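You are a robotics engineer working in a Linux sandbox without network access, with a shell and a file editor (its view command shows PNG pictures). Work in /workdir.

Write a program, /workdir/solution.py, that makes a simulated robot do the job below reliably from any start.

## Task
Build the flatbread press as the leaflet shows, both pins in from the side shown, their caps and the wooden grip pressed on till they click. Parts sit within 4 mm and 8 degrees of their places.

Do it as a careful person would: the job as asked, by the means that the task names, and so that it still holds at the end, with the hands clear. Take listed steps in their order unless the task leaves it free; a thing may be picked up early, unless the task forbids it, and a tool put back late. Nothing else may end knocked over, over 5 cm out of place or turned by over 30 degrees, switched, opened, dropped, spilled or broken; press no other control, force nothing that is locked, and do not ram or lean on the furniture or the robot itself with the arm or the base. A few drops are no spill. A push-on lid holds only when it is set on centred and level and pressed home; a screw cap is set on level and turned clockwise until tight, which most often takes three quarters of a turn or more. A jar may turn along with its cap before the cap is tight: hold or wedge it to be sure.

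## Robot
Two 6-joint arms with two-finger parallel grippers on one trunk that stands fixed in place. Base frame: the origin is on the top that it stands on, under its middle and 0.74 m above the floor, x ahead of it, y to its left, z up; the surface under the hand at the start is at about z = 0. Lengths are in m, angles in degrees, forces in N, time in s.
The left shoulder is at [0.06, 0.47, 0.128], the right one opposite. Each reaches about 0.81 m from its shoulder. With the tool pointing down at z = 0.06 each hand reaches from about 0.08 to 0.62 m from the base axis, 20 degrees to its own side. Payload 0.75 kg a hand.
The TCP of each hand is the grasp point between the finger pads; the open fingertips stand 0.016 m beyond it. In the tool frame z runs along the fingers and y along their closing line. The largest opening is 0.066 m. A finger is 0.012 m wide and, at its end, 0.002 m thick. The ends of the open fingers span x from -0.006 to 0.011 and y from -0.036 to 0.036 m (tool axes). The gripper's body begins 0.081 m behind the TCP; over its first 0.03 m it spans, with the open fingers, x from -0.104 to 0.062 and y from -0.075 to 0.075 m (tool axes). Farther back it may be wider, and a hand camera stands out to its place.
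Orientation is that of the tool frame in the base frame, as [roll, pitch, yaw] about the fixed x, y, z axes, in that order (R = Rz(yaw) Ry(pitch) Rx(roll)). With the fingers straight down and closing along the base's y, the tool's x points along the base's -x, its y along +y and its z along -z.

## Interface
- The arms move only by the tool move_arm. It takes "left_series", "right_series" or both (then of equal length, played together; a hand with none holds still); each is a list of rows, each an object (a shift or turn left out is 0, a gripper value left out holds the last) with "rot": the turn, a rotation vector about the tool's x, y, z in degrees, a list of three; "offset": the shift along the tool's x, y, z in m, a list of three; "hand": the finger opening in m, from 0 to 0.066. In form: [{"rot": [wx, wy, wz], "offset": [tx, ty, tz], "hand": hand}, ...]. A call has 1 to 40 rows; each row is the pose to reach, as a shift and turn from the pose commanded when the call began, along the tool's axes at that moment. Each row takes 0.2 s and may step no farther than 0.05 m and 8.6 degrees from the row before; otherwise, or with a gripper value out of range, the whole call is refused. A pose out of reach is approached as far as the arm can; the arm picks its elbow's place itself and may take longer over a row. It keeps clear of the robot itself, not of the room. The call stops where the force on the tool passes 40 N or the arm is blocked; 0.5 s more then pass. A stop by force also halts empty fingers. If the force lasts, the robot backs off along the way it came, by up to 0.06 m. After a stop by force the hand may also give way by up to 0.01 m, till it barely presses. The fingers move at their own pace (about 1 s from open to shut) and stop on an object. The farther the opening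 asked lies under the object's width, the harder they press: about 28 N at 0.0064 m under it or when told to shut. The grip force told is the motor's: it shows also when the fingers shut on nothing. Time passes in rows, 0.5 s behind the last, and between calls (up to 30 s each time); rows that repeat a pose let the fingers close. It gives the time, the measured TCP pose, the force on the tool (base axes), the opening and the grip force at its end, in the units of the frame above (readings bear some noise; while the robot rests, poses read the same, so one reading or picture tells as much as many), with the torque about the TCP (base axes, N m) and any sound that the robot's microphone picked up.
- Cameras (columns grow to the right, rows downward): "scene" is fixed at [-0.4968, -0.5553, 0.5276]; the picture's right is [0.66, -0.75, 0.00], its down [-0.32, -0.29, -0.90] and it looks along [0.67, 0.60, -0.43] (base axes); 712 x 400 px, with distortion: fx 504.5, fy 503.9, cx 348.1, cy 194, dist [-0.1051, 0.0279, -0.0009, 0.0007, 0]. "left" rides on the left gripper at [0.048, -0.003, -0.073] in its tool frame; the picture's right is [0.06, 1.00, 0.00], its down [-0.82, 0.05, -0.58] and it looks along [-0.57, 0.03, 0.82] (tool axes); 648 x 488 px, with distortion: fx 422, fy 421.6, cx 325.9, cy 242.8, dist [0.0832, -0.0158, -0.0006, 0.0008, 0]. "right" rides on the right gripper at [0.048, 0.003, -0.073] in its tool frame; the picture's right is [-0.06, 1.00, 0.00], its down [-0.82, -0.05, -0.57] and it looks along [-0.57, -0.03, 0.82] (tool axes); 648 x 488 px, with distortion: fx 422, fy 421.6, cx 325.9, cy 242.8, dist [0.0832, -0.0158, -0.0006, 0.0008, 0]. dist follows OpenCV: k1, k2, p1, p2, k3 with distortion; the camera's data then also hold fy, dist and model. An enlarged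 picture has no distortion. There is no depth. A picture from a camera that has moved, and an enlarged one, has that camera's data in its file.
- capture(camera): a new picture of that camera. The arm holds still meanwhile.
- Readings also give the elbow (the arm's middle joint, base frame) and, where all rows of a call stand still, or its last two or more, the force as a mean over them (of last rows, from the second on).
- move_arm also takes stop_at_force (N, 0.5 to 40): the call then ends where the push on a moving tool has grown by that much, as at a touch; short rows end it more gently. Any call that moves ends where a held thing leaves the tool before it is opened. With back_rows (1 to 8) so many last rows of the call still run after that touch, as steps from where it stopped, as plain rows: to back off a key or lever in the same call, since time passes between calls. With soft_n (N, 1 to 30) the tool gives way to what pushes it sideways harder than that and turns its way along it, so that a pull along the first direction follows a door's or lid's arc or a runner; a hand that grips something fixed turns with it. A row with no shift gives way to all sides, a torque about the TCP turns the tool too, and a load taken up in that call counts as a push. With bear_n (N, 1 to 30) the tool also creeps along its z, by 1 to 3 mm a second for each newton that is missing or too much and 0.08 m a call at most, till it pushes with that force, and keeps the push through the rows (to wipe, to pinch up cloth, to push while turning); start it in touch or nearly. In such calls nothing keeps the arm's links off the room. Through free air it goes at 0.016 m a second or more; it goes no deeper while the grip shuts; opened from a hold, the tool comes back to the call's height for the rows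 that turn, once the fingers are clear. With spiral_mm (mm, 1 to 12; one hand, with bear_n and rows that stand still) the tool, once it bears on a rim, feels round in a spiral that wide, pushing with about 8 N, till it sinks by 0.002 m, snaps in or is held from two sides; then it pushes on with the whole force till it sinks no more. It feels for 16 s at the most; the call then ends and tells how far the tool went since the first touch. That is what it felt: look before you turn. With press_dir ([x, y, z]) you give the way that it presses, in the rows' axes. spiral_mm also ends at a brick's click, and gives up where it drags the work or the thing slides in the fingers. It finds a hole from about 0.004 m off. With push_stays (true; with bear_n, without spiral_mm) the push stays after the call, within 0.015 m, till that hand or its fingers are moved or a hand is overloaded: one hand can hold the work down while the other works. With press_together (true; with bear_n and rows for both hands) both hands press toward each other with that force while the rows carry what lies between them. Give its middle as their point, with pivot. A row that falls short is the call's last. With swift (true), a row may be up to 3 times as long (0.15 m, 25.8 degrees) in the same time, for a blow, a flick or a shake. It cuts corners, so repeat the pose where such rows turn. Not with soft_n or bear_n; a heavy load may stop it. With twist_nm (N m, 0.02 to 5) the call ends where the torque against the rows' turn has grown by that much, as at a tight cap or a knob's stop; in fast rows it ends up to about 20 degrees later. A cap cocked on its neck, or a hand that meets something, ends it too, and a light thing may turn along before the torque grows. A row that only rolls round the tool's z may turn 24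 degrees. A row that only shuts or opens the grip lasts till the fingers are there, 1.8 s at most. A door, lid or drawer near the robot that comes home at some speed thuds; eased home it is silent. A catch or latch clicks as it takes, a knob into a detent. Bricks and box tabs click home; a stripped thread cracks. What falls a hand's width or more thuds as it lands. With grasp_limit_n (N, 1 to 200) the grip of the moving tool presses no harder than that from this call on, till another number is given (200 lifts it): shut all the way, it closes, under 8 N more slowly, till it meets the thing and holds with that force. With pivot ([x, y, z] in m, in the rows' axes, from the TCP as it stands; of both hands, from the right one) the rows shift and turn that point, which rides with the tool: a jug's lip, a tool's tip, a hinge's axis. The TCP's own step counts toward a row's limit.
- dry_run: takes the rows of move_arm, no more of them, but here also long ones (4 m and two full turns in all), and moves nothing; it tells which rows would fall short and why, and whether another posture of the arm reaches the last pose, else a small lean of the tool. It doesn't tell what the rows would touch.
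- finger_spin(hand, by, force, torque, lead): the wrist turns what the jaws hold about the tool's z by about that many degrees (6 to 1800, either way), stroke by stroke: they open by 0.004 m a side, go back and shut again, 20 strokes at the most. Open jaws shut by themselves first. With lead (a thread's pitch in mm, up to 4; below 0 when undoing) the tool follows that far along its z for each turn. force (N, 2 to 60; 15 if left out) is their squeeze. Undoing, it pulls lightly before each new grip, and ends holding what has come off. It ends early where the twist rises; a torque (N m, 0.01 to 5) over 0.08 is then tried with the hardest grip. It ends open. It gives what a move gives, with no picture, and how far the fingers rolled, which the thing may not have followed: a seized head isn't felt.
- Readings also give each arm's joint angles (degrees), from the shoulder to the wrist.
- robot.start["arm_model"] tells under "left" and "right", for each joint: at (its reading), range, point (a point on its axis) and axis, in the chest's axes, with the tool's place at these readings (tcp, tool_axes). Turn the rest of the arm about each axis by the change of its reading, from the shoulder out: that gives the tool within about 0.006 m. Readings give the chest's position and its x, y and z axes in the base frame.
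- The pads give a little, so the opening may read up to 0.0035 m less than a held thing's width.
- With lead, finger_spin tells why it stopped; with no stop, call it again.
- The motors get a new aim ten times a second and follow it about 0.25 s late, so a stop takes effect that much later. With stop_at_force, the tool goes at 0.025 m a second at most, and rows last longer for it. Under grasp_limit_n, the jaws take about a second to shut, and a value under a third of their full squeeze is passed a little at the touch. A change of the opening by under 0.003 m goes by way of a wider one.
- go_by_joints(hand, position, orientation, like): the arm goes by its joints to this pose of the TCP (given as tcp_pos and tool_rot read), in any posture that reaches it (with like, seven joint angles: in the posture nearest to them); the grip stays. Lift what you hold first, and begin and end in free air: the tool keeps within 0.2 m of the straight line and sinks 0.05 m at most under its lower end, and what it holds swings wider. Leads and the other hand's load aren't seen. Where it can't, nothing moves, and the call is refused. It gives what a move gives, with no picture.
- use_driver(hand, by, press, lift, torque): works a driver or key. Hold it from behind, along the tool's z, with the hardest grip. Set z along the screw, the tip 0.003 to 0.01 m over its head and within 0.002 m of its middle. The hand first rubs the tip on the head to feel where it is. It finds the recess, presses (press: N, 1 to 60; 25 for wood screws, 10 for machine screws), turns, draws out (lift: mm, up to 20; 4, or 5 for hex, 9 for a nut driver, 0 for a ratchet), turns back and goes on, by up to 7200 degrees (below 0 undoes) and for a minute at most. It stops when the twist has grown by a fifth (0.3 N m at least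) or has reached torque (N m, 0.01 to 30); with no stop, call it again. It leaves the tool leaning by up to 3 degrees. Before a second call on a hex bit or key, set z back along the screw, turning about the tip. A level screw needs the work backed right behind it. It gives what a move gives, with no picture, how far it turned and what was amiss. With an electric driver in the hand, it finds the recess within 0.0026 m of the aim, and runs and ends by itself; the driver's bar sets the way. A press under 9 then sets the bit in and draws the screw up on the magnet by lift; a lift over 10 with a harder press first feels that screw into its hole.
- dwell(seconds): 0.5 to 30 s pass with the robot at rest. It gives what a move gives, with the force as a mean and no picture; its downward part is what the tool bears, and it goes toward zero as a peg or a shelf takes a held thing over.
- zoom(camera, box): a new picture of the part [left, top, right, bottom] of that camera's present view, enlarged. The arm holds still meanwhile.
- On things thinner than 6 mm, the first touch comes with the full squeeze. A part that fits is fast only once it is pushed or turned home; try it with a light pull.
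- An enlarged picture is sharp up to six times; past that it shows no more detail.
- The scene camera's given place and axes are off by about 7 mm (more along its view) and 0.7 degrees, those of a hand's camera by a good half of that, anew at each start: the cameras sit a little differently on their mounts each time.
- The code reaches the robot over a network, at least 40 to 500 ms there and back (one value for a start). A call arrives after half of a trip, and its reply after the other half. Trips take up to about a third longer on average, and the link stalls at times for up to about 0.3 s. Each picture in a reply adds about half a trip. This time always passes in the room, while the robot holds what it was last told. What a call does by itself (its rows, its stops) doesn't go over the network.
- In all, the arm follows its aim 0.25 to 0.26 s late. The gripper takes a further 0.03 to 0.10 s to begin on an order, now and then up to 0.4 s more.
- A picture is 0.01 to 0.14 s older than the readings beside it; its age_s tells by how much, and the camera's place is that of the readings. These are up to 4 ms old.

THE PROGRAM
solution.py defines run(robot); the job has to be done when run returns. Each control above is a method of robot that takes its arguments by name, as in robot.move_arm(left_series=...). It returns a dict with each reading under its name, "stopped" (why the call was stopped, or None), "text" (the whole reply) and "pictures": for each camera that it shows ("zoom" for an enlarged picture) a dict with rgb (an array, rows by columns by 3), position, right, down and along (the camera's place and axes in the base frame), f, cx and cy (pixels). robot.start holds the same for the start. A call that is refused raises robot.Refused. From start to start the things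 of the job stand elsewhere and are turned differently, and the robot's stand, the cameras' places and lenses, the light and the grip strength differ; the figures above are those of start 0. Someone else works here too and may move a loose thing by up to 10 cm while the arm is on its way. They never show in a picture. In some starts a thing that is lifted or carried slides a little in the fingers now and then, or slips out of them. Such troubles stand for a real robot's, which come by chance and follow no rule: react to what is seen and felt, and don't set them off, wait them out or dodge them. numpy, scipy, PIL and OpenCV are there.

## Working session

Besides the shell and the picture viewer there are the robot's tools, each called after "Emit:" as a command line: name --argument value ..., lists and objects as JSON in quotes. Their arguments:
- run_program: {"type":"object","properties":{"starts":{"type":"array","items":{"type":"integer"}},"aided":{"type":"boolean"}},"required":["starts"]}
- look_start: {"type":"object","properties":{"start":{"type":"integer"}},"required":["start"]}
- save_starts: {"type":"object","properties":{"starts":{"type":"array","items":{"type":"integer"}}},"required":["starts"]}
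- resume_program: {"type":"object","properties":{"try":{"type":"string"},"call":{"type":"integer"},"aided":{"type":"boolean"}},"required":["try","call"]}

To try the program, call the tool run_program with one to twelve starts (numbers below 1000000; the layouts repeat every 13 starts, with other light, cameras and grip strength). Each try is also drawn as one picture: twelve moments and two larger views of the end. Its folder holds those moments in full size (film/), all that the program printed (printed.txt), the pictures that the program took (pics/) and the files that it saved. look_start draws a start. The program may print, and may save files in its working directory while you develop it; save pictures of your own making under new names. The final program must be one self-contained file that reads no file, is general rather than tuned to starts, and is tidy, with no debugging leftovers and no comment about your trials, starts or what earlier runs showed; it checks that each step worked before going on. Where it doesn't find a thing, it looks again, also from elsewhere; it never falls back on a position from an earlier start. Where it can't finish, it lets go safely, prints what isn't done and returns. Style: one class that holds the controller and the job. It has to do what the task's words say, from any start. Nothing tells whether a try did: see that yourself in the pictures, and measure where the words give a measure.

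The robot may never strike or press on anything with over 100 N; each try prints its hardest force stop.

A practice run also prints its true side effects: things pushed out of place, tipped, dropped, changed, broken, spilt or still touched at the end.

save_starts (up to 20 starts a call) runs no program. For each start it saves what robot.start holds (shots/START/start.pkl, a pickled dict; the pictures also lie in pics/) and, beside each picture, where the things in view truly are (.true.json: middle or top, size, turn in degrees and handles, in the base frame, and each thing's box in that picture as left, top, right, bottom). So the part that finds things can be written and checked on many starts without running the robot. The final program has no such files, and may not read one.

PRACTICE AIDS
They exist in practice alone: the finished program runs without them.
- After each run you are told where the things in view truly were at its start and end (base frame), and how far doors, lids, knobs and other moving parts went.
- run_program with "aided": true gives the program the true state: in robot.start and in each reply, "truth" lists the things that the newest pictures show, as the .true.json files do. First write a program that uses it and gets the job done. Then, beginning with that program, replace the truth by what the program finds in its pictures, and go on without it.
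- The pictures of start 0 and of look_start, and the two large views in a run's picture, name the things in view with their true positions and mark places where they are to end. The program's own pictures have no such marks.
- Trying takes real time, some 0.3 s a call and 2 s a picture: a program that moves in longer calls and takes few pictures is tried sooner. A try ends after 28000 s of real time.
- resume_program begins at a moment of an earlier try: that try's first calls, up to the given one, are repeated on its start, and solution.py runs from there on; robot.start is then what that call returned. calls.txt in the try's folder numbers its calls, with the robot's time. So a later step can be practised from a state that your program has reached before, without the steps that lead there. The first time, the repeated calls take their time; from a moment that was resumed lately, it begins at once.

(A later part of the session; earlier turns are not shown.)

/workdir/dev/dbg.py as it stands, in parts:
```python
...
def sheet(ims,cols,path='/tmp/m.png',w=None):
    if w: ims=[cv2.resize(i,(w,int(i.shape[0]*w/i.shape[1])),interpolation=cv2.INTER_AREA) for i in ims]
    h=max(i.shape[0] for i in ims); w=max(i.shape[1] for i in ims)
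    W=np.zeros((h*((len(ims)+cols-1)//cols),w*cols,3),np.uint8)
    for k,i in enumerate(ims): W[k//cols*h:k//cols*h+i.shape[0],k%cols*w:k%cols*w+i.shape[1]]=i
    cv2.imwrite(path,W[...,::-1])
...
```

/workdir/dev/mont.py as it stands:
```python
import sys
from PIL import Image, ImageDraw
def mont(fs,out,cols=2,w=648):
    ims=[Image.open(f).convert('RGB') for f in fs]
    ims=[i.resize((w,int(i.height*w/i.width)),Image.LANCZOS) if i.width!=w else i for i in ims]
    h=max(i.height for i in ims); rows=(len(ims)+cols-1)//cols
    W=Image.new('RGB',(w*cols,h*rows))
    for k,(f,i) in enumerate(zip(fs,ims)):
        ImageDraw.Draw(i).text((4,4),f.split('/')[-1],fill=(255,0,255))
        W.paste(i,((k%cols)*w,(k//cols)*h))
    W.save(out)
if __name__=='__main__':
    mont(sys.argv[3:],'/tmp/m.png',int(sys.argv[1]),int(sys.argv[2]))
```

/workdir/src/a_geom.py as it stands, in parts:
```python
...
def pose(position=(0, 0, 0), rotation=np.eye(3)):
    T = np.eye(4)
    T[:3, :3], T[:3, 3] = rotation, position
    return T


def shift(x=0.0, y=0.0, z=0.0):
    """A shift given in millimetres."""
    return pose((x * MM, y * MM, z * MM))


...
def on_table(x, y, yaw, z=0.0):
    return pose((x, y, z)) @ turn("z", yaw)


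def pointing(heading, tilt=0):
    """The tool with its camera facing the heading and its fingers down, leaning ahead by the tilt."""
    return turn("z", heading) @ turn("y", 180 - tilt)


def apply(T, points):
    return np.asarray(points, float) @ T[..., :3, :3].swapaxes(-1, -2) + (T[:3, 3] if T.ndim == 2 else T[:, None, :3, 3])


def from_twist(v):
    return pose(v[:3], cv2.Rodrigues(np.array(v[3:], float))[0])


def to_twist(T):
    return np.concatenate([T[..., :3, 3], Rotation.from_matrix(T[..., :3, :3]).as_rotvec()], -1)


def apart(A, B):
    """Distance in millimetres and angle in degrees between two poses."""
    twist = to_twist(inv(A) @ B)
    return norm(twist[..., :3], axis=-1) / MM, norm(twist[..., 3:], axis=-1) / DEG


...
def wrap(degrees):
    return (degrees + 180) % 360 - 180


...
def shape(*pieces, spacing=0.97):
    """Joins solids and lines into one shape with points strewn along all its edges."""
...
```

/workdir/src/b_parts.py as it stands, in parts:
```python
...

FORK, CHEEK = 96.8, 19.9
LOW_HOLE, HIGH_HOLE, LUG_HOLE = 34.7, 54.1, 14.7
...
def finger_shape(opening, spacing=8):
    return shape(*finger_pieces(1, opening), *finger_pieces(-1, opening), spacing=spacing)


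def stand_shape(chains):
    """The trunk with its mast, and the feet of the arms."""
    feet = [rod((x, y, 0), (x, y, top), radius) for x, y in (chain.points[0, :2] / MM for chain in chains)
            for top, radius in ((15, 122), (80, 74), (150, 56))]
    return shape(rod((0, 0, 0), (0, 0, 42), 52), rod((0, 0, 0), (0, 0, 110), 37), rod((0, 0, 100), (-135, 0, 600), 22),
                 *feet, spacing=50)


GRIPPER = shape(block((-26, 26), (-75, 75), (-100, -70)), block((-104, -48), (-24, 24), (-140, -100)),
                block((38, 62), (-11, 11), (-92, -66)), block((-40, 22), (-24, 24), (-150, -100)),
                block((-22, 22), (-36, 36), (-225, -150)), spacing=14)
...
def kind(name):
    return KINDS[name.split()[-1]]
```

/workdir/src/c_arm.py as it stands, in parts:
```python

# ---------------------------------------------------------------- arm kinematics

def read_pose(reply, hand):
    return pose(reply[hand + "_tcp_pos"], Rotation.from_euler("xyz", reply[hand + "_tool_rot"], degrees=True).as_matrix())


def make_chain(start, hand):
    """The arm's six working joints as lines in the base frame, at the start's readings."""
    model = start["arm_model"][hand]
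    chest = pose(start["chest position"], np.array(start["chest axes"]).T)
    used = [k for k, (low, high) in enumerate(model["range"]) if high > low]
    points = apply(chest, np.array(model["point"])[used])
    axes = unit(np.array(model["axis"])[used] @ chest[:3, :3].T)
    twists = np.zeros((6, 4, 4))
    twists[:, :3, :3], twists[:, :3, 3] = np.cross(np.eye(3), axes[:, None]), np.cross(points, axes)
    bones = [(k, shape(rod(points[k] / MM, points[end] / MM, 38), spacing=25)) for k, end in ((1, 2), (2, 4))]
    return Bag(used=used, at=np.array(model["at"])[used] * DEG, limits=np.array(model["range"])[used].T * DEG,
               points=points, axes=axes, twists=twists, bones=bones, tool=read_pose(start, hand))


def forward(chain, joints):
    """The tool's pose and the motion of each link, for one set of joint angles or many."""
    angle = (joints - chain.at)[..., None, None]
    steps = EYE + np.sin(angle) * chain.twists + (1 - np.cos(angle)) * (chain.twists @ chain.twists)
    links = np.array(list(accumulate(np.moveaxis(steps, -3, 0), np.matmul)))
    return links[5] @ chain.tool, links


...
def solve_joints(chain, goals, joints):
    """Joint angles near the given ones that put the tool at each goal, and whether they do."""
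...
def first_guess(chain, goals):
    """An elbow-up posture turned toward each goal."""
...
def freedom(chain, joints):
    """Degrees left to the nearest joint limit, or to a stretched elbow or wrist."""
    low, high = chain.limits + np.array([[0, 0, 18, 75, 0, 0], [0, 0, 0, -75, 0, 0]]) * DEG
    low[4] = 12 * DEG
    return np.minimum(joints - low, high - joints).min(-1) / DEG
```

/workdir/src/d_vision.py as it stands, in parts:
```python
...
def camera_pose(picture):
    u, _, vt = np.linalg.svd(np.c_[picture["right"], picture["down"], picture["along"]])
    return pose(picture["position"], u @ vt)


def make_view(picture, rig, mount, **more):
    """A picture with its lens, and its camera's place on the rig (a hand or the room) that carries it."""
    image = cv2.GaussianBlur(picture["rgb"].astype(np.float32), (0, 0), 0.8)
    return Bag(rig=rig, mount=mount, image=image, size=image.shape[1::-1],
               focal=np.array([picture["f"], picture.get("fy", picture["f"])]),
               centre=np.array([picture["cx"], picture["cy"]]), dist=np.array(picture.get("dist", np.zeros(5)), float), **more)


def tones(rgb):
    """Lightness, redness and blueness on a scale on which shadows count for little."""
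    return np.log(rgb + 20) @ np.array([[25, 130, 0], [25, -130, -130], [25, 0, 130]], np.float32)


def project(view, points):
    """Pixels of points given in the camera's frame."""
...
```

View /tmp/m.png

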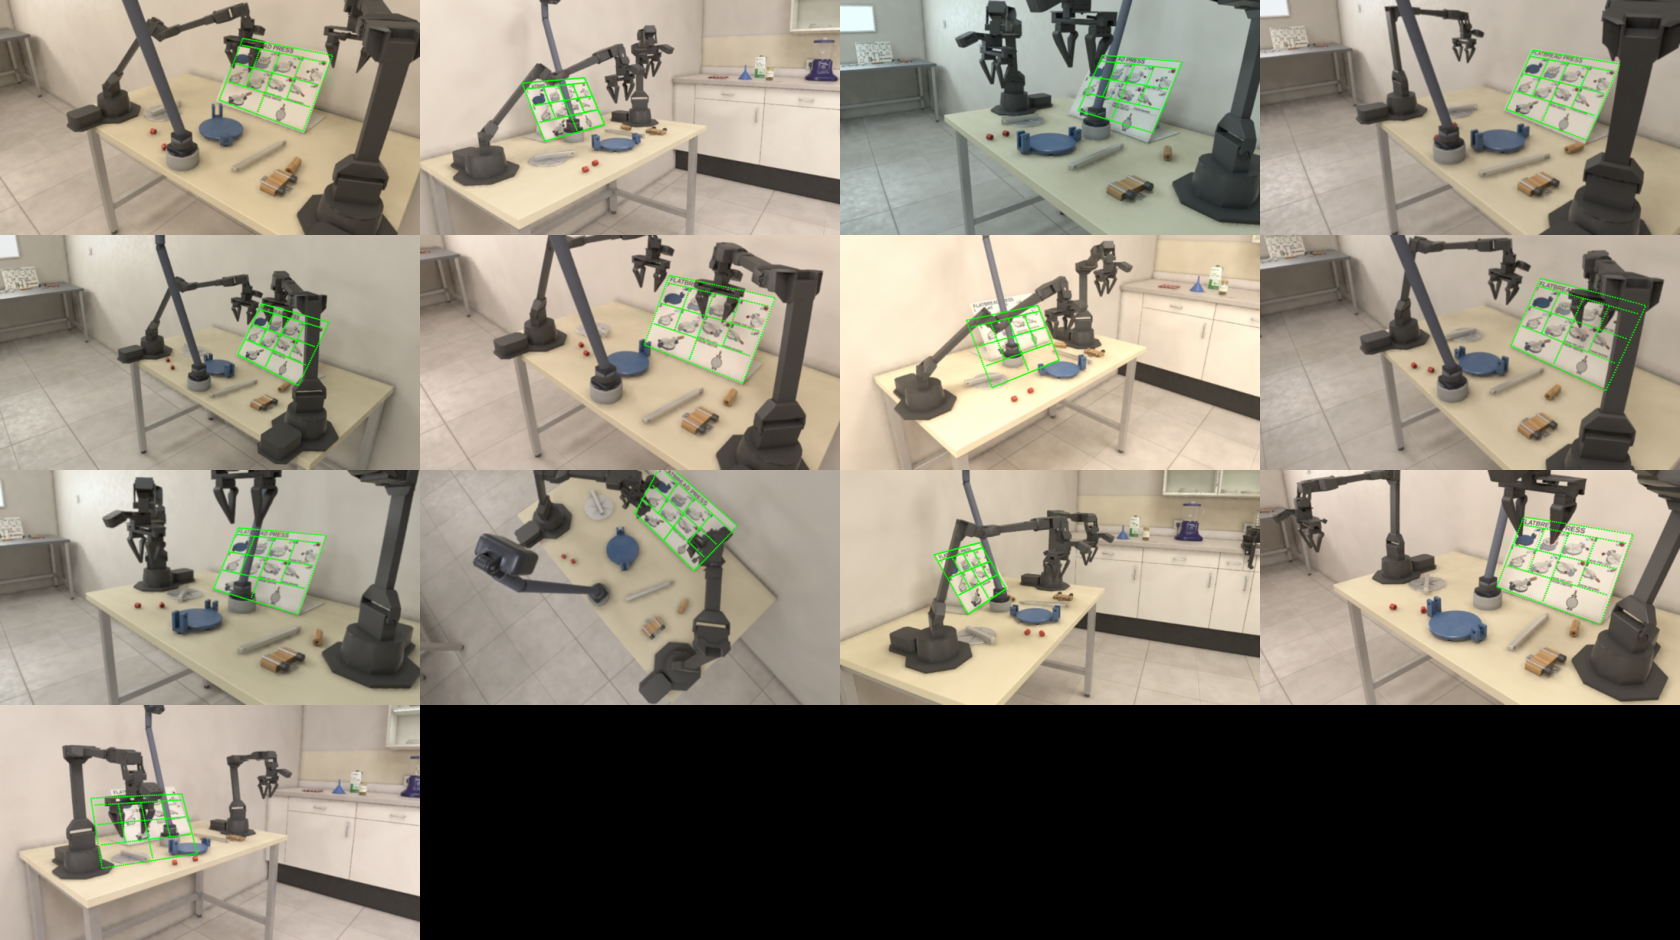

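```bash
cd /workdir
python3 - <<'E'
s=open('src/c_arm.py').read()
s=s.replace("""    bones = [(k, shape(rod(points[k] / MM, points[end] / MM, 38), spacing=25)) for k, end in ((1, 2), (2, 4))]
""","""    shoulder, elbow, wrist = points[[1, 2, 4]] / MM
    bones = [(k, shape(rod(a, b, 38), spacing=25)) for k, a, b in ((1, (shoulder + elbow) / 2, elbow), (2, elbow, wrist))]
""")
s=s.replace("# ---------------------------------------------------------------- arm kinematics\n","""# ---------------------------------------------------------------- arm kinematics

PLAY = np.array([0.28, 0.56, 0.38, 0.13, 0.15, 0.2]) * DEG    # how far friction lets each joint trail its aim
STIFFNESS = np.array([1.0, 2.5, 2.6, 1.6, 0.5, 0.5]) / DEG    # of the joints, in N m for each radian

""")
s+='''

def between(corners, step=1.5):
    """Joint angles along straight stretches between the corners, a few degrees apart."""
    return np.vstack([corners[:1]] + [np.linspace(a, b, int(np.abs(b - a).max() / (step * DEG)) + 2)[1:]
                                      for a, b in zip(corners, corners[1:])])
'''
open('src/c_arm.py','w').write(s)
E
cat > src/e_move.py <<'E'


class PressBuilder:
    """Moves the two arms, keeps track of the parts, and takes the leaflet's steps in their order."""

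    def __init__(self, robot):
        self.robot, self.random = robot, np.random.default_rng(0)
        self.arms = []
        for hand in ("left", "right"):
            chain = make_chain(robot.start, hand)
            mount = inv(chain.tool) @ camera_pose(robot.start["pictures"][hand])
            self.arms.append(Bag(hand=hand, chain=chain, joints=chain.at, aim=chain.at, offsets=np.zeros(6), fix=EYE,
                                 told_mounts=[mount], mount=mount, opening=OPEN, load=None, hold=None))
        self.stand = stand_shape([arm.chain for arm in self.arms])
        self.places, self.floor, self.heard = {}, 0.0, ""
        self.read(robot.start)

    # ------------------------------------------------------------ the arms

    def read(self, reply):
        for arm in self.arms:
            rough = np.array(reply[arm.hand + "_joint angles"])[arm.chain.used] * DEG
            arm.told = read_pose(reply, arm.hand)
            arm.joints = solve_joints(arm.chain, arm.told, rough)[0]
            arm.width, arm.force = reply[arm.hand + "_grip_width"] / MM, np.array(reply[arm.hand + "_contact_force"])
        self.heard += reply["text"].lower()
        return reply

    def other(self, arm):
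        return self.arms[arm is self.arms[0]]

    def tool(self, arm, joints=None):
        """Where the hand truly is at these joint readings."""
        return forward(arm.chain, (arm.joints if joints is None else joints) + arm.offsets)[0] @ arm.fix

    def solve(self, arm, goals, near=None):
        """Joint readings for true poses of the hand, and the degrees of freedom left there (below 0: out of reach)."""
        goals = np.asarray(goals) @ inv(arm.fix)
        joints, found = solve_joints(arm.chain, goals, first_guess(arm.chain, goals) if near is None else near + arm.offsets)
        return joints - arm.offsets, np.where(found, freedom(arm.chain, joints - arm.offsets), -99)

    def limbs(self, arm, joints, opening):
        """The shapes of an arm with their poses; the fingers and their load come first."""
        tool, links = forward(arm.chain, joints + arm.offsets)
        tool = tool @ arm.fix
        load = [(kind(arm.load).form, tool @ arm.hold)] if arm.load else []
        return [(finger_shape(round(opening)), tool)] + load + [(GRIPPER, tool)] + [(bone, links[k]) for k, bone in arm.chain.bones]

    def clearance(self, arm, joints, opening=None, slack=0, skip=(), partner=None):
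        """Free millimetres round the arm in each posture; fingers and load are allowed closer by the slack."""
        limbs = self.limbs(arm, np.atleast_2d(joints), arm.width if opening is None else opening)
        points = np.concatenate([apply(T, form.skin) for form, T in limbs], 1)
        other = self.other(arm)
        things = [(self.stand, EYE)] + (self.limbs(other, other.joints, other.width) if partner is None else partner)
        things += [(kind(name).form, T) for name, T in self.places.items() if name not in (arm.load, other.load, *skip)]
        flat = points.reshape(-1, 3)
        gaps = np.min([flat[:, 2] - self.floor] + [gap(form, T, flat) for form, T in things], 0).reshape(points.shape[:2]) / MM
        gaps[:, :sum(len(form.skin) for form, _ in limbs[:2 if arm.load else 1])] += slack
        return gaps.min(1)

    def send(self, aims, pace=30, rest=0, **options):
        """Leads the motors' aims along paths of joint angles, given as (arm, path); pace is in mm for each row."""
        tracks = []
        for arm, path in aims:
            path = np.vstack([arm.aim, path])
            poses = forward(arm.chain, path)[0]
            distance, angle = apart(poses[:-1], poses[1:])
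            tracks.append((arm, path, np.r_[0, np.cumsum(np.maximum(distance / pace, angle / min(7, pace)) + 1e-9)]))
        count = int(max(marks[-1] for _, _, marks in tracks)) + 1
        shares = np.minimum(np.arange(1, count + rest + 1) / count, 1)
        for chunk in np.array_split(shares, len(shares) // 41 + 1):
            series = {}
            for arm, path, marks in tracks:
                steps = np.array([np.interp(chunk * marks[-1], marks, column) for column in path.T]).T
                twists = to_twist(inv(forward(arm.chain, arm.aim)[0]) @ forward(arm.chain, steps)[0])
                series[arm.hand + "_series"] = [{"offset": v[:3].tolist(), "rot": (v[3:] / DEG).tolist(),
                                                 "hand": float(arm.opening * MM)} for v in twists]
                arm.aim = steps[-1]
            reply = self.read(self.robot.move_arm(**series, **options))
            if reply["stopped"]:
                for arm, _ in aims:
                    arm.aim = arm.joints
                return False
        return True

    def follow(self, arm, path, pace=30, **options):
        """Takes the joints along a path, with the aim led ahead by the joints' play."""
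        lead, aims = arm.aim - arm.joints, []
        for before, joints in zip(np.vstack([arm.joints, path]), path):
            lead = np.clip(lead + (joints - before) * PLAY / (0.08 * DEG), -PLAY, PLAY)
            aims.append(joints + lead)
        done = self.send([(arm, np.array(aims))], pace, **options)
        arm.aim = arm.joints + np.clip(arm.aim - arm.joints, -PLAY, PLAY)
        return done

    def trace(self, arm, poses, joints):
        """The joint path through a row of poses, or None where it leaves the arm's reach."""
        path = []
        for T in poses:
            joints, free = self.solve(arm, T, joints)
            if free < -6:
                return None
            path.append(joints)
        return np.array(path)

    def glide(self, arm, goal, pace=15, **options):
        """Moves the hand straight to a pose."""
        start = self.tool(arm)
        twist = to_twist(inv(start) @ goal)
        count = int(max(apart(start, goal)) / 8) + 1
        path = self.trace(arm, [start @ from_twist(twist * k / count) for k in range(1, count + 1)], arm.joints)
        if path is None:
            raise RuntimeError(f"the {arm.hand} hand can't reach where it has to go")
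        return self.follow(arm, path, pace, **options)

    def settle(self, arm, goal, within=1.0, point=(0, 0, 0), tries=6):
        """Moves straight to a pose and corrects till a point of the hand (mm) is that near its place."""
        for _ in range(tries):
            distance, angle = apart(self.tool(arm) @ shift(*point), goal @ shift(*point))
            if distance < within and angle < 0.5 + 0.3 * within:
                return True
            if not self.glide(arm, goal, rest=1):
                break
        return False

    def rise(self, arm, height, pace=20):
        return self.glide(arm, shift(z=height) @ self.tool(arm), pace)

    def set_fingers(self, arm, opening, **options):
        arm.opening = min(opening, OPEN)
        self.send([(arm, arm.aim[None])], **options)

    def routes(self, arm, goal):
        """Ways to a posture as rows of corners, from the plainest to ever wider detours."""
        def raised(joints, height):
            lifted, free = self.solve(arm, shift(z=height) @ self.tool(arm, joints), joints)
            return lifted if free > 0 else joints
        yield [goal]
        for first, last in ((50, 0), (0, 50), (50, 50), (110, 50), (50, 110), (120, 120)):
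            yield [raised(arm.joints, first), raised(goal, last), goal]
        for width in np.linspace(5, 35, 60):
            first, last = raised(arm.joints, self.random.uniform(0, 120)), raised(goal, self.random.uniform(0, 120))
            middle = (first + last) / 2 + (self.random.normal(size=6) * (1, 0.6, 0.6, 0.3, 0.5, 2) - (0, 0.5, 0, 0, 0, 0)) * width * DEG
            if freedom(arm.chain, middle) > 0:
                yield [first, middle, last, goal]

    def travel(self, arm, goal, opening=None):
        """Takes the arm to a posture by a way that keeps clear of all that is known."""
        if opening is not None and opening < arm.opening:
            self.set_fingers(arm, opening)
        for _ in range(3):
            need = min(22, self.clearance(arm, [arm.joints, goal]).min()) - 3
            best = (-np.inf, None)
            for corners in self.routes(arm, goal):
                free = self.clearance(arm, between(np.array([arm.joints, *corners]), 2.5)).min()
                best = max(best, (free, corners), key=lambda option: option[0])
                if free >= need:
                    break
            if best[0] < min(need, 6):
                break
            corners = [b for a, b in zip([arm.joints] + best[1], best[1]) if np.abs(b - a).max() > 1e-4]
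            if all(self.follow(arm, between(np.array([arm.joints, corner]))[1:], 22 if arm.load else 35, rest=1) for corner in corners):
                if opening is not None and opening > arm.opening:
                    self.set_fingers(arm, opening)
                return
            self.check_load(arm)
            self.rise(arm, 20)
        raise RuntimeError(f"the {arm.hand} arm finds no clear way")

    def check_load(self, arm):
        pass

    def choose(self, arm, goals, costs, need=20, test=None, **how):
        """Of many poses of the hand, the index and posture of a cheap one that is in reach and clear; or None."""
        joints, free = self.solve(arm, goals)
        costs = costs + np.maximum(0, 20 - free) / 10 + np.abs(joints - arm.joints).max(1) / (400 * DEG)
        order = [k for k in np.argsort(costs) if free[k] > 4]
        for first in range(0, len(order), 12):
            batch = order[first:first + 12]
            for k, free_mm in zip(batch, self.clearance(arm, joints[batch], **how)):
                if free_mm >= need and (test is None or test(k, joints[k])):
                    return k, joints[k]
        return None

    def park(self, arm):
        """Raises the hand and takes it to its own side."""
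        x, y, _ = arm.chain.points[0]
        spots = list(product((0.22, 0.16), (0.1, 0, -0.1), (0.2, 0.26)))
        goals = [pose((x + ahead, y - np.sign(y) * inward, z)) @ pointing(-60 * np.sign(y)) for ahead, inward, z in spots]
        found = self.choose(arm, goals, np.arange(len(goals)) * 0.3, need=30)
        if found:
            self.travel(arm, found[1])

    # ------------------------------------------------------------ looking

    def shoot(self, arm, target=None, span=None):
        """A view from the hand's camera; with a target, enlarged to a span in mm around it."""
        picture = None
        if target is not None:
            lens = make_view(self.robot.start["pictures"][arm.hand], arm.hand, arm.mount)
            point = apply(inv(self.tool(arm) @ arm.mount), target)
            size = np.array(lens.size)
            half = size / size[1] * max(lens.focal[0] * span * MM / 2 / max(point[2], 0.03), size[1] / 8)
            if half[1] < 0.42 * size[1]:
                centre = np.clip(project(lens, point), half, size - half)
                box = np.r_[centre - half, centre + half].round().astype(int).tolist()
                picture = self.robot.zoom(camera=arm.hand, box=box)["pictures"]["zoom"]
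        if picture is None:
            picture = self.robot.capture(camera=arm.hand)["pictures"][arm.hand]
        camera = camera_pose(picture)
        if len(arm.told_mounts) < 12:
            arm.told_mounts.append(inv(arm.told) @ camera)
        arm.joints = solve_joints(arm.chain, camera @ inv(from_twist(to_twist(np.array(arm.told_mounts)).mean(0))), arm.joints)[0]
        return make_view(picture, arm.hand, arm.mount, arm=arm, joints=arm.joints, width=arm.width, told=camera)

    def face(self, arm, target, distance, wish=None, test=None):
        """Brings the hand's camera to look at a point, from about a wished (heading, tilt)."""
        stances = np.array(list(product(range(-180, 180, 15), (-25, -10, 5, 20, 35), (1, 1.25))))
        ray = apply(arm.mount, [(0, -0.2 * far * distance, far * distance) for far in stances[:, 2]])
        goals = np.array([pose(target) @ pointing(heading, tilt) @ pose(-point) for (heading, tilt, _), point in zip(stances, ray)])
        heading, tilt = wish or (stances[:, 0], -10)
        costs = np.abs(wrap(stances[:, 0] - heading)) / 30 + np.abs(stances[:, 1] - tilt) / 20 + 4 * stances[:, 2]
        found = self.choose(arm, goals, costs, need=25, test=test, opening=None if arm.load else OPEN)
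        if found:
            self.travel(arm, found[1], None if arm.load else OPEN)
        return bool(found)
E
sed -i 's/^FORK, CHEEK = 96.8, 19.9/OPEN = 66\nFORK, CHEEK = 96.8, 19.9/' src/b_parts.py
cat > dev/load.py <<'E'
import glob
exec(compile(''.join(open(f).read() for f in sorted(glob.glob('/workdir/src/*.py'))),'all','exec'))
exec(open('/workdir/dev/dbg.py').read())
class Rec:
    """Counts calls and keeps the last truth."""
    def __init__(s,robot,n=0):
        s.r=robot; s.start=robot.start; s.n=n; s.Refused=robot.Refused; s.truth=robot.start.get('truth'); s.last=robot.start; s.t=0
    def __getattr__(s,name):
        def call(**kw):
            r=getattr(s.r,name)(**kw); s.n+=1
            if r.get('pictures'): s.truth=r.get('truth')
            if 't' in r: s.t=r['t']; s.last=r
            if r.get('stopped'): print('   #%d stopped: %s'%(s.n,r['stopped']))
            for l in r['text'].split('\n'):
                if any(w in l.lower() for w in('sound','heard','click','thud')): print('   #%d %s'%(s.n,l))
            return r
        return call
E
cat > solution.py <<'E'
exec(open('/workdir/dev/load.py').read())
def run(robot):
    r=Rec(robot); b=PressBuilder(r); b.floor=0.07; b.places['leaflet']=on_table(0.31,0,0); log=[]
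    def shot(arm,tag):
        v=b.shoot(arm); v.arm=None; v.image=v.image.round().astype(np.uint8); log.append((tag,v,r.truth)); return v
    for arm in b.arms: b.park(arm)
    for arm,s in zip(b.arms,(1,-1)):
        b.face(arm,(0.17,0.05*s,0),0.38,(-90*s,-10)); v=shot(arm,'mid')
        b.set_fingers(arm,24); shot(arm,'narrow')
        c=[t for t in r.truth if t['name']=='press base'][0]['centre']
        for h,t,d in ((-50,5,.25),(-130,20,.25),(-90,-10,.22),(-20,-10,.27),(-160,-10,.27)):
            if b.face(arm,(c[0],c[1],0.03),d,(h*s,t)): shot(arm,'base')
        for p in ((0.06,0.2),(0.27,0.2),(0.22,0.35)):
            if b.face(arm,(p[0],p[1]*s,0),0.34): shot(arm,'survey')
        b.park(arm)
    pickle.dump((robot.start,log,[a.told_mounts for a in b.arms]),open('log.pkl','wb'))
    print(r.n,r.t,time.process_time())
E
```

```text
(no output)
```

Emit:
run_program --starts '[0]' --aided true

```text
start 0: the program ran to its end; ended at 76 s after 46 calls; force stops 0; side effects: none; picture: runs/008_start0/film.png
truly, at the start (base frame, m): press base middle [0.223, 0.034, 0.033], turned 139.0 degrees; press plate middle [0.203, 0.317, 0.013], turned -88.0 degrees; press lever middle [0.18, -0.164, 0.008], turned -98.0 degrees; hinge pin middle [0.058, -0.276, 0.016], turned 0.0 degrees; hinge pin middle [0.122, -0.276, 0.016], turned 0.0 degrees; wooden grip middle [0.184, -0.272, 0.012], turned -84.0 degrees; pin cap middle [0.009, 0.094, 0.01], turned -24.0 degrees; pin cap middle [0.053, 0.206, 0.01], turned 17.0 degrees; leaflet middle [0.501, 0.005, 0.133], turned -91.0 degrees
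truly, at the end (base frame, m): press base middle [0.223, 0.034, 0.033], turned 139.0 degrees; press plate middle [0.203, 0.317, 0.013], turned -88.0 degrees; press lever middle [0.18, -0.164, 0.008], turned -98.0 degrees; hinge pin middle [0.058, -0.276, 0.016], turned 0.0 degrees; hinge pin middle [0.122, -0.276, 0.016], turned 0.0 degrees; wooden grip middle [0.184, -0.272, 0.012], turned -84.0 degrees; pin cap middle [0.009, 0.094, 0.01], turned -24.0 degrees; pin cap middle [0.053, 0.206, 0.01], turned 17.0 degrees; leaflet middle [0.501, 0.005, 0.133], turned -91.0 degrees
46 76.0 1.94244111
```

```bash
cd /workdir; python3 dev/mont.py 5 320 $(ls runs/008_start0/pics/*.png | grep -v 000_); head -20 runs/008_start0/calls.txt
```

```text
1 3.0 s move_arm
2 5.6 s move_arm
3 7.9 s move_arm
4 8.0 s capture
5 9.5 s move_arm
6 9.6 s capture
7 11.9 s move_arm
8 13.5 s move_arm
9 13.6 s capture
10 17.3 s move_arm
11 17.4 s capture
12 19.9 s move_arm
13 20.1 s capture
14 23.2 s move_arm
15 23.4 s capture
16 28.8 s move_arm
17 28.9 s capture
18 31.2 s move_arm
19 31.3 s capture
20 33.6 s move_arm
```

View /tmp/m.png

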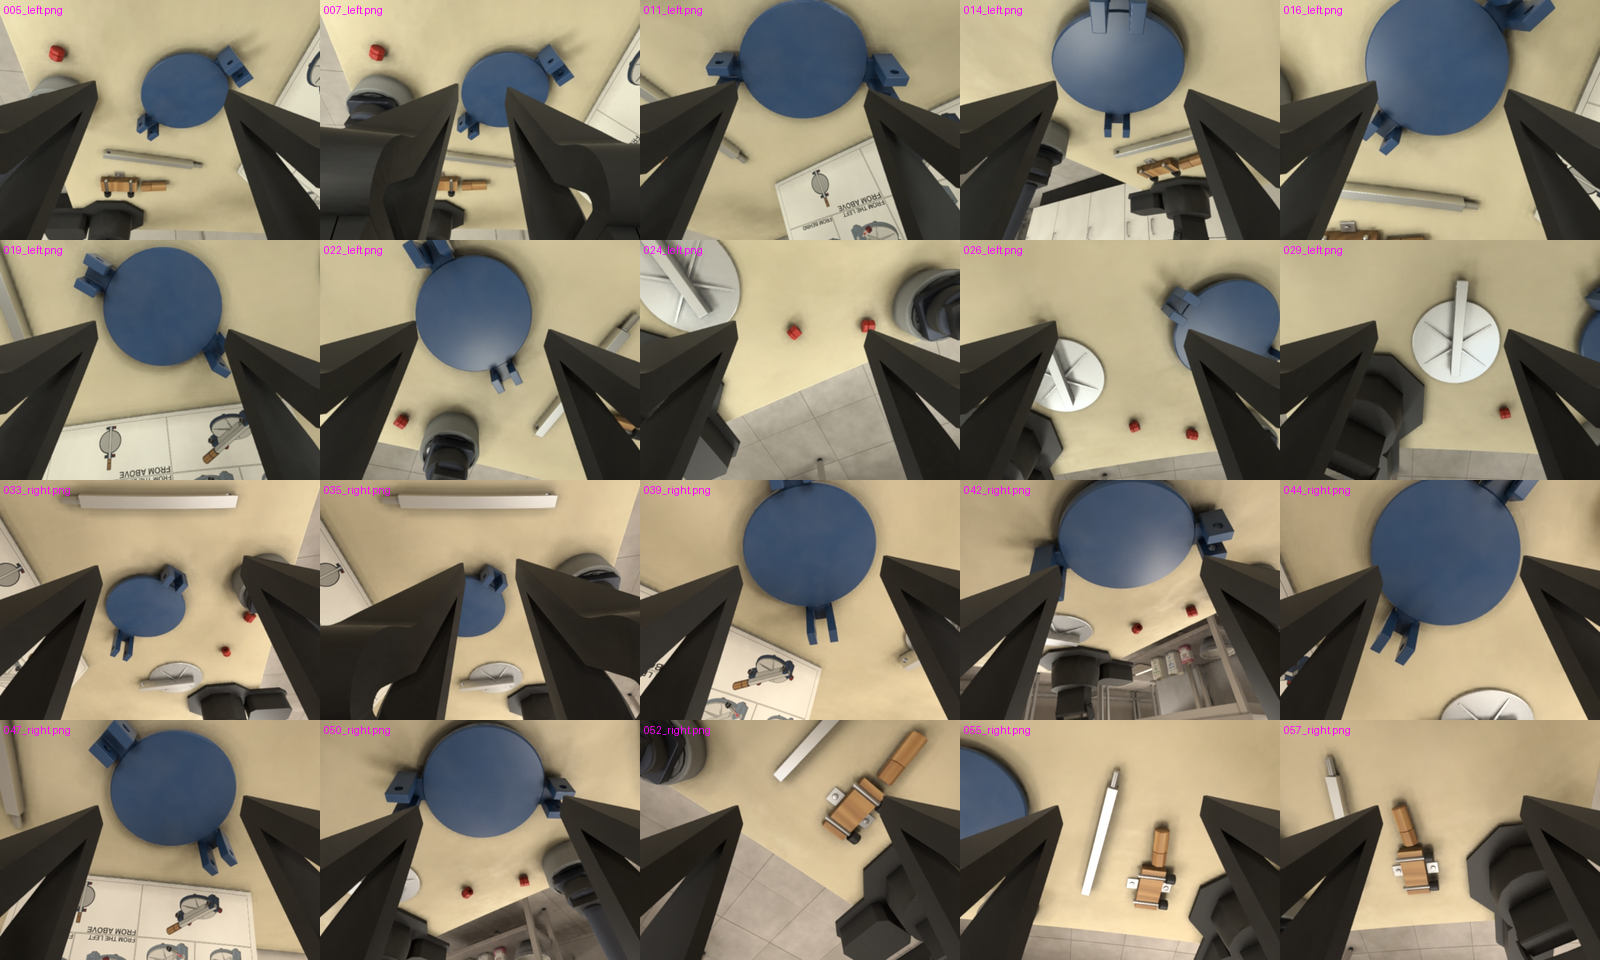

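Emit:
run_program --starts '[14,15,16,17,18,19,20,21,22,23,24,25]' --aided true

```text
start 14: the program ran to its end; ended at 78 s after 46 calls; force stops 0; side effects: none; picture: runs/009_start14/film.png
truly, at the start (base frame, m): press base middle [0.238, 0.03, 0.033], turned -27.0 degrees; press plate middle [0.129, -0.239, 0.013], turned -28.0 degrees; press lever middle [0.135, 0.212, 0.008], turned 91.0 degrees; hinge pin middle [0.292, 0.326, 0.016], turned 180.0 degrees; hinge pin middle [0.228, 0.326, 0.016], turned 180.0 degrees; wooden grip middle [0.086, 0.299, 0.012], turned 76.0 degrees; pin cap middle [0.313, -0.191, 0.01], turned 180.0 degrees; pin cap middle [0.327, -0.256, 0.01], turned 167.0 degrees
truly, at the end (base frame, m): press base middle [0.238, 0.03, 0.033], turned -27.0 degrees; press plate middle [0.129, -0.239, 0.013], turned -28.0 degrees; press lever middle [0.135, 0.212, 0.008], turned 91.0 degrees; hinge pin middle [0.292, 0.326, 0.016], turned 180.0 degrees; hinge pin middle [0.228, 0.326, 0.016], turned 180.0 degrees; wooden grip middle [0.086, 0.299, 0.012], turned 76.0 degrees; pin cap middle [0.313, -0.191, 0.01], turned 180.0 degrees; pin cap middle [0.327, -0.256, 0.01], turned 167.0 degrees
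46 77.4 1.733897609

start 15: the program ran to its end; ended at 86 s after 46 calls; force stops 0; side effects: none; picture: runs/009_start15/film.png
truly, at the start (base frame, m): press base middle [0.194, -0.005, 0.033], turned 87.0 degrees; press plate middle [0.123, -0.289, 0.013], turned -104.0 degrees; press lever middle [0.127, 0.145, 0.008], turned 97.0 degrees; hinge pin middle [0.242, 0.326, 0.016], turned 180.0 degrees; hinge pin middle [0.178, 0.326, 0.016], turned 180.0 degrees; wooden grip middle [-0.041, 0.261, 0.012], turned 124.0 degrees; pin cap middle [0.262, -0.176, 0.01], turned -166.0 degrees; pin cap middle [0.324, -0.174, 0.01], turned -159.0 degrees
truly, at the end (base frame, m): press base middle [0.194, -0.005, 0.033], turned 87.0 degrees; press plate middle [0.123, -0.289, 0.013], turned -104.0 degrees; press lever middle [0.127, 0.145, 0.008], turned 97.0 degrees; hinge pin middle [0.242, 0.326, 0.016], turned 180.0 degrees; hinge pin middle [0.178, 0.326, 0.016], turned 180.0 degrees; wooden grip middle [-0.041, 0.261, 0.012], turned 124.0 degrees; pin cap middle [0.262, -0.176, 0.01], turned -166.0 degrees; pin cap middle [0.324, -0.174, 0.01], turned -159.0 degrees
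46 85.9 1.87281921

start 16: the program ran to its end; ended at 72 s after 46 calls; force stops 0; side effects: none; picture: runs/009_start16/film.png
truly, at the start (base frame, m): press base middle [0.191, -0.023, 0.033], turned -96.0 degrees; press plate middle [0.26, 0.329, 0.013], turned -103.0 degrees; press lever middle [0.124, -0.165, 0.008], turned -100.0 degrees; hinge pin middle [0.058, -0.276, 0.016], turned 0.0 degrees; wooden grip middle [0.341, -0.208, 0.012], turned -97.0 degrees; pin cap middle [0.03, 0.128, 0.01], turned -42.0 degrees; pin cap middle [0.147, 0.188, 0.01], turned -20.0 degrees
truly, at the end (base frame, m): press base middle [0.191, -0.023, 0.033], turned -96.0 degrees; press plate middle [0.26, 0.329, 0.013], turned -103.0 degrees; press lever middle [0.124, -0.165, 0.008], turned -100.0 degrees; hinge pin middle [0.058, -0.276, 0.016], turned 0.0 degrees; hinge pin middle [0.122, -0.276, 0.016], turned 0.0 degrees; wooden grip middle [0.341, -0.208, 0.012], turned -97.0 degrees; pin cap middle [0.03, 0.128, 0.01], turned -42.0 degrees; pin cap middle [0.147, 0.188, 0.01], turned -20.0 degrees; leaflet middle [0.512, 0.0, 0.133], turned -93.0 degrees
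46 72.2 1.83643084

start 17: the program ran to its end; ended at 70 s after 46 calls; force stops 0; side effects: none; picture: runs/009_start17/film.png
truly, at the start (base frame, m): press base middle [0.178, 0.072, 0.033], turned -12.0 degrees; press plate middle [0.244, 0.347, 0.013], turned -9.0 degrees; press lever middle [0.094, -0.119, 0.008], turned -99.0 degrees; hinge pin middle [0.058, -0.276, 0.016], turned 0.0 degrees; hinge pin middle [0.122, -0.276, 0.016], turned 0.0 degrees; wooden grip middle [0.252, -0.253, 0.012], turned -82.0 degrees; pin cap middle [0.015, 0.218, 0.01], turned -23.0 degrees; pin cap middle [0.049, 0.307, 0.01], turned -19.0 degrees; leaflet middle [0.433, -0.088, 0.133], turned -98.0 degrees
truly, at the end (base frame, m): press base middle [0.178, 0.072, 0.033], turned -12.0 degrees; press plate middle [0.244, 0.347, 0.013], turned -9.0 degrees; press lever middle [0.094, -0.119, 0.008], turned -99.0 degrees; hinge pin middle [0.058, -0.276, 0.016], turned 0.0 degrees; hinge pin middle [0.122, -0.276, 0.016], turned 0.0 degrees; wooden grip middle [0.252, -0.253, 0.012], turned -82.0 degrees; pin cap middle [0.015, 0.218, 0.01], turned -23.0 degrees; pin cap middle [0.049, 0.307, 0.01], turned -19.0 degrees; leaflet middle [0.433, -0.088, 0.133], turned -98.0 degrees
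46 69.9 1.80622261

start 18: the program ran to its end; ended at 85 s after 46 calls; force stops 0; side effects: none; picture: runs/009_start18/film.png
truly, at the start (base frame, m): press base middle [0.168, 0.075, 0.033], turned 91.0 degrees; press plate middle [0.287, 0.388, 0.013], turned 170.0 degrees; press lever middle [0.105, -0.185, 0.008], turned -98.0 degrees; hinge pin middle [0.058, -0.276, 0.016], turned 0.0 degrees; hinge pin middle [0.122, -0.276, 0.016], turned 0.0 degrees; wooden grip middle [0.243, -0.287, 0.012], turned -80.0 degrees; pin cap middle [0.114, 0.236, 0.01], turned -4.0 degrees; pin cap middle [0.143, 0.306, 0.01], turned -18.0 degrees; leaflet middle [0.433, -0.067, 0.133], turned -88.0 degrees
truly, at the end (base frame, m): press base middle [0.168, 0.075, 0.033], turned 91.0 degrees; press plate middle [0.287, 0.388, 0.013], turned 170.0 degrees; press lever middle [0.105, -0.185, 0.008], turned -98.0 degrees; hinge pin middle [0.058, -0.276, 0.016], turned 0.0 degrees; hinge pin middle [0.122, -0.276, 0.016], turned 0.0 degrees; wooden grip middle [0.243, -0.287, 0.012], turned -80.0 degrees; pin cap middle [0.114, 0.236, 0.01], turned -4.0 degrees; pin cap middle [0.143, 0.306, 0.01], turned -18.0 degrees; leaflet middle [0.433, -0.067, 0.133], turned -88.0 degrees
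46 84.5 1.883938249

start 19: the program ran to its end; ended at 72 s after 46 calls; force stops 0; side effects: none; picture: runs/009_start19/film.png
truly, at the start (base frame, m): press base middle [0.23, 0.091, 0.033], turned 151.0 degrees; press plate middle [0.064, -0.204, 0.013], turned 163.0 degrees; press lever middle [0.15, 0.253, 0.008], turned 91.0 degrees; hinge pin middle [0.242, 0.376, 0.016], turned 180.0 degrees; hinge pin middle [0.178, 0.376, 0.016], turned 180.0 degrees; wooden grip middle [0.011, 0.333, 0.012], turned 108.0 degrees; pin cap middle [0.267, -0.141, 0.01], turned -180.0 degrees; pin cap middle [0.269, -0.227, 0.01], turned 172.0 degrees
truly, at the end (base frame, m): press base middle [0.23, 0.091, 0.033], turned 151.0 degrees; press plate middle [0.064, -0.204, 0.013], turned 163.0 degrees; press lever middle [0.15, 0.253, 0.008], turned 91.0 degrees; hinge pin middle [0.242, 0.376, 0.016], turned 180.0 degrees; hinge pin middle [0.178, 0.376, 0.016], turned 180.0 degrees; wooden grip middle [0.011, 0.333, 0.012], turned 108.0 degrees; pin cap middle [0.267, -0.141, 0.01], turned -180.0 degrees; pin cap middle [0.269, -0.227, 0.01], turned 172.0 degrees
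46 72.3 1.907592467

start 20: the program ran to its end; ended at 86 s after 46 calls; force stops 0; side effects: none; picture: runs/009_start20/film.png
truly, at the start (base frame, m): press base middle [0.177, 0.082, 0.033], turned 15.0 degrees; press plate middle [0.287, 0.343, 0.013], turned 83.0 degrees; press lever middle [0.217, -0.078, 0.008], turned -91.0 degrees; hinge pin middle [0.058, -0.276, 0.016], turned 0.0 degrees; hinge pin middle [0.122, -0.276, 0.016], turned 0.0 degrees; wooden grip middle [0.247, -0.199, 0.012], turned -78.0 degrees; pin cap middle [0.011, 0.156, 0.01], turned 22.0 degrees; pin cap middle [-0.023, 0.221, 0.01], turned -5.0 degrees; leaflet middle [0.485, -0.077, 0.133], turned -85.0 degrees
truly, at the end (base frame, m): press base middle [0.177, 0.082, 0.033], turned 15.0 degrees; press plate middle [0.287, 0.343, 0.013], turned 83.0 degrees; press lever middle [0.217, -0.078, 0.008], turned -91.0 degrees; hinge pin middle [0.058, -0.276, 0.016], turned 0.0 degrees; hinge pin middle [0.122, -0.276, 0.016], turned 0.0 degrees; wooden grip middle [0.247, -0.199, 0.012], turned -78.0 degrees; pin cap middle [0.011, 0.156, 0.01], turned 22.0 degrees; pin cap middle [-0.023, 0.221, 0.01], turned -5.0 degrees; leaflet middle [0.485, -0.077, 0.133], turned -85.0 degrees
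46 85.8 1.89838883

start 21: the program ran to its end; ended at 77 s after 46 calls; force stops 0; side effects: none; picture: runs/009_start21/film.png
truly, at the start (base frame, m): press base middle [0.2, -0.006, 0.033], turned 110.0 degrees; press plate middle [0.055, -0.269, 0.013], turned -47.0 degrees; press lever middle [0.127, 0.234, 0.008], turned 85.0 degrees; hinge pin middle [0.242, 0.326, 0.016], turned 180.0 degrees; hinge pin middle [0.178, 0.326, 0.016], turned 180.0 degrees; wooden grip middle [0.038, 0.32, 0.012], turned 117.0 degrees; pin cap middle [0.209, -0.199, 0.01], turned 158.0 degrees; pin cap middle [0.278, -0.253, 0.01], turned -155.0 degrees
truly, at the end (base frame, m): press base middle [0.2, -0.006, 0.033], turned 110.0 degrees; press plate middle [0.055, -0.269, 0.013], turned -47.0 degrees; press lever middle [0.127, 0.234, 0.008], turned 85.0 degrees; hinge pin middle [0.242, 0.326, 0.016], turned 180.0 degrees; hinge pin middle [0.178, 0.326, 0.016], turned 180.0 degrees; wooden grip middle [0.038, 0.32, 0.012], turned 117.0 degrees; pin cap middle [0.278, -0.253, 0.01], turned -155.0 degrees
46 76.6 1.70699893

start 22: the program ran to its end; ended at 72 s after 46 calls; force stops 0; side effects: none; picture: runs/009_start22/film.png
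truly, at the start (base frame, m): press base middle [0.23, 0.102, 0.033], turned -34.0 degrees; press plate middle [0.301, 0.384, 0.013], turned -18.0 degrees; press lever middle [0.197, -0.138, 0.008], turned -109.0 degrees; hinge pin middle [0.058, -0.276, 0.016], turned 0.0 degrees; hinge pin middle [0.122, -0.276, 0.016], turned 0.0 degrees; wooden grip middle [0.258, -0.294, 0.012], turned -71.0 degrees; pin cap middle [0.009, 0.213, 0.01], turned -13.0 degrees; pin cap middle [-0.011, 0.263, 0.01], turned 14.0 degrees; leaflet middle [0.513, 0.013, 0.133], turned -88.0 degrees
truly, at the end (base frame, m): press base middle [0.23, 0.102, 0.033], turned -34.0 degrees; press plate middle [0.301, 0.384, 0.013], turned -18.0 degrees; press lever middle [0.197, -0.138, 0.008], turned -109.0 degrees; hinge pin middle [0.058, -0.276, 0.016], turned 0.0 degrees; hinge pin middle [0.122, -0.276, 0.016], turned 0.0 degrees; wooden grip middle [0.258, -0.294, 0.012], turned -71.0 degrees; pin cap middle [0.009, 0.213, 0.01], turned -13.0 degrees; pin cap middle [-0.011, 0.263, 0.01], turned 14.0 degrees; leaflet middle [0.513, 0.013, 0.133], turned -88.0 degrees
46 72.4 1.817208379

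start 23: the program ran to its end; ended at 75 s after 46 calls; force stops 0; side effects: none; picture: runs/009_start23/film.png
truly, at the start (base frame, m): press base middle [0.197, -0.038, 0.033], turned 95.0 degrees; press plate middle [0.087, -0.297, 0.013], turned -107.0 degrees; press lever middle [0.159, 0.137, 0.008], turned 103.0 degrees; hinge pin middle [0.242, 0.276, 0.016], turned 180.0 degrees; hinge pin middle [0.178, 0.276, 0.016], turned 180.0 degrees; wooden grip middle [-0.03, 0.139, 0.012], turned 61.0 degrees; pin cap middle [0.243, -0.198, 0.01], turned -172.0 degrees; pin cap middle [0.298, -0.186, 0.01], turned -140.0 degrees
truly, at the end (base frame, m): press base middle [0.197, -0.038, 0.033], turned 95.0 degrees; press plate middle [0.087, -0.297, 0.013], turned -107.0 degrees; press lever middle [0.159, 0.137, 0.008], turned 103.0 degrees; hinge pin middle [0.242, 0.276, 0.016], turned 180.0 degrees; hinge pin middle [0.178, 0.276, 0.016], turned 180.0 degrees; wooden grip middle [-0.03, 0.139, 0.012], turned 61.0 degrees; pin cap middle [0.243, -0.198, 0.01], turned -172.0 degrees; pin cap middle [0.298, -0.186, 0.01], turned -140.0 degrees
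46 74.6 1.8803129

start 24: the program ran to its end; ended at 76 s after 46 calls; force stops 0; side effects: none; picture: runs/009_start24/film.png
truly, at the start (base frame, m): press base middle [0.191, 0.037, 0.033], turned 0.0 degrees; press plate middle [0.04, -0.286, 0.013], turned -41.0 degrees; press lever middle [0.051, 0.212, 0.008], turned 97.0 degrees; hinge pin middle [0.192, 0.326, 0.016], turned 180.0 degrees; hinge pin middle [0.128, 0.326, 0.016], turned 180.0 degrees; wooden grip middle [-0.039, 0.307, 0.012], turned 110.0 degrees; pin cap middle [0.195, -0.11, 0.01], turned 148.0 degrees; pin cap middle [0.254, -0.201, 0.01], turned -164.0 degrees
truly, at the end (base frame, m): press base middle [0.191, 0.037, 0.033], turned 0.0 degrees; press plate middle [0.04, -0.286, 0.013], turned -41.0 degrees; press lever middle [0.051, 0.212, 0.008], turned 97.0 degrees; hinge pin middle [0.192, 0.326, 0.016], turned 180.0 degrees; hinge pin middle [0.128, 0.326, 0.016], turned 180.0 degrees; wooden grip middle [-0.039, 0.307, 0.012], turned 110.0 degrees; pin cap middle [0.195, -0.11, 0.01], turned 148.0 degrees; pin cap middle [0.254, -0.201, 0.01], turned -164.0 degrees
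46 76.3 1.913081559

start 25: the program ran to its end; ended at 75 s after 46 calls; force stops 0; side effects: none; picture: runs/009_start25/film.png
truly, at the start (base frame, m): press base middle [0.15, -0.006, 0.033], turned -5.0 degrees; press plate middle [0.067, -0.26, 0.013], turned -80.0 degrees; press lever middle [0.056, 0.235, 0.008], turned 91.0 degrees; hinge pin middle [0.192, 0.326, 0.016], turned 180.0 degrees; hinge pin middle [0.128, 0.326, 0.016], turned 180.0 degrees; wooden grip middle [0.064, 0.182, 0.012], turned 76.0 degrees; pin cap middle [0.272, -0.097, 0.01], turned 159.0 degrees; pin cap middle [0.249, -0.188, 0.01], turned 152.0 degrees
truly, at the end (base frame, m): press base middle [0.15, -0.006, 0.033], turned -5.0 degrees; press plate middle [0.067, -0.26, 0.013], turned -80.0 degrees; press lever middle [0.056, 0.235, 0.008], turned 91.0 degrees; hinge pin middle [0.192, 0.326, 0.016], turned 180.0 degrees; hinge pin middle [0.128, 0.326, 0.016], turned 180.0 degrees; wooden grip middle [0.064, 0.182, 0.012], turned 76.0 degrees; pin cap middle [0.272, -0.097, 0.01], turned 159.0 degrees; pin cap middle [0.249, -0.188, 0.01], turned 152.0 degrees
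46 74.7 1.793558529
```

```bash
cd /workdir; cat > /tmp/t.py <<'E'
exec(open('/workdir/dev/load.py').read())
runs=['runs/008_start0']+sorted(glob.glob('runs/009_*')); S={}; ims=[]
for run in runs:
    st,log,_=pickle.load(open(run+'/log.pkl','rb'))
    for tag,v,truth in log:
        if tag=='narrow': continue
        t=tones(v.image.astype(np.float32)); top=t[:300].reshape(-1,3); top=top[top[:,2]<np.percentile(top[:,2],60)]; table=np.median(top,0)
        S.setdefault('table',[]).append(table)
        for th in truth:
            l,tp,r,b=th['box']; c=((l+r)//2,(tp+b)//2)
            if 30<c[0]<620 and 20<c[1]<190: S.setdefault(th['name'],[]).append(np.median(t[c[1]-2:c[1]+3,c[0]-2:c[0]+3].reshape(-1,3),0)-table)
        S.setdefault('finger',[]).append(t[420,120]-table)
        if tag=='survey' and len(ims)<20 and np.random.rand()<0.3:
            d=t-table; ims.append(np.clip(np.dstack([128+d[...,0],128+3*d[...,1],100+3*d[...,2]]),0,255).astype(np.uint8))
for k,a in S.items(): print(k,len(a),np.percentile(a,[3,10,50,90,97],axis=0).T.round(0).tolist())
sheet(ims,5,w=320)
E
python3 /tmp/t.py
```

```text
Traceback (most recent call last):
  File "/tmp/t.py", line 10, in <module>
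    l,tp,r,b=th['box']; c=((l+r)//2,(tp+b)//2)
             ~~^^^^^^^
KeyError: 'box'
```

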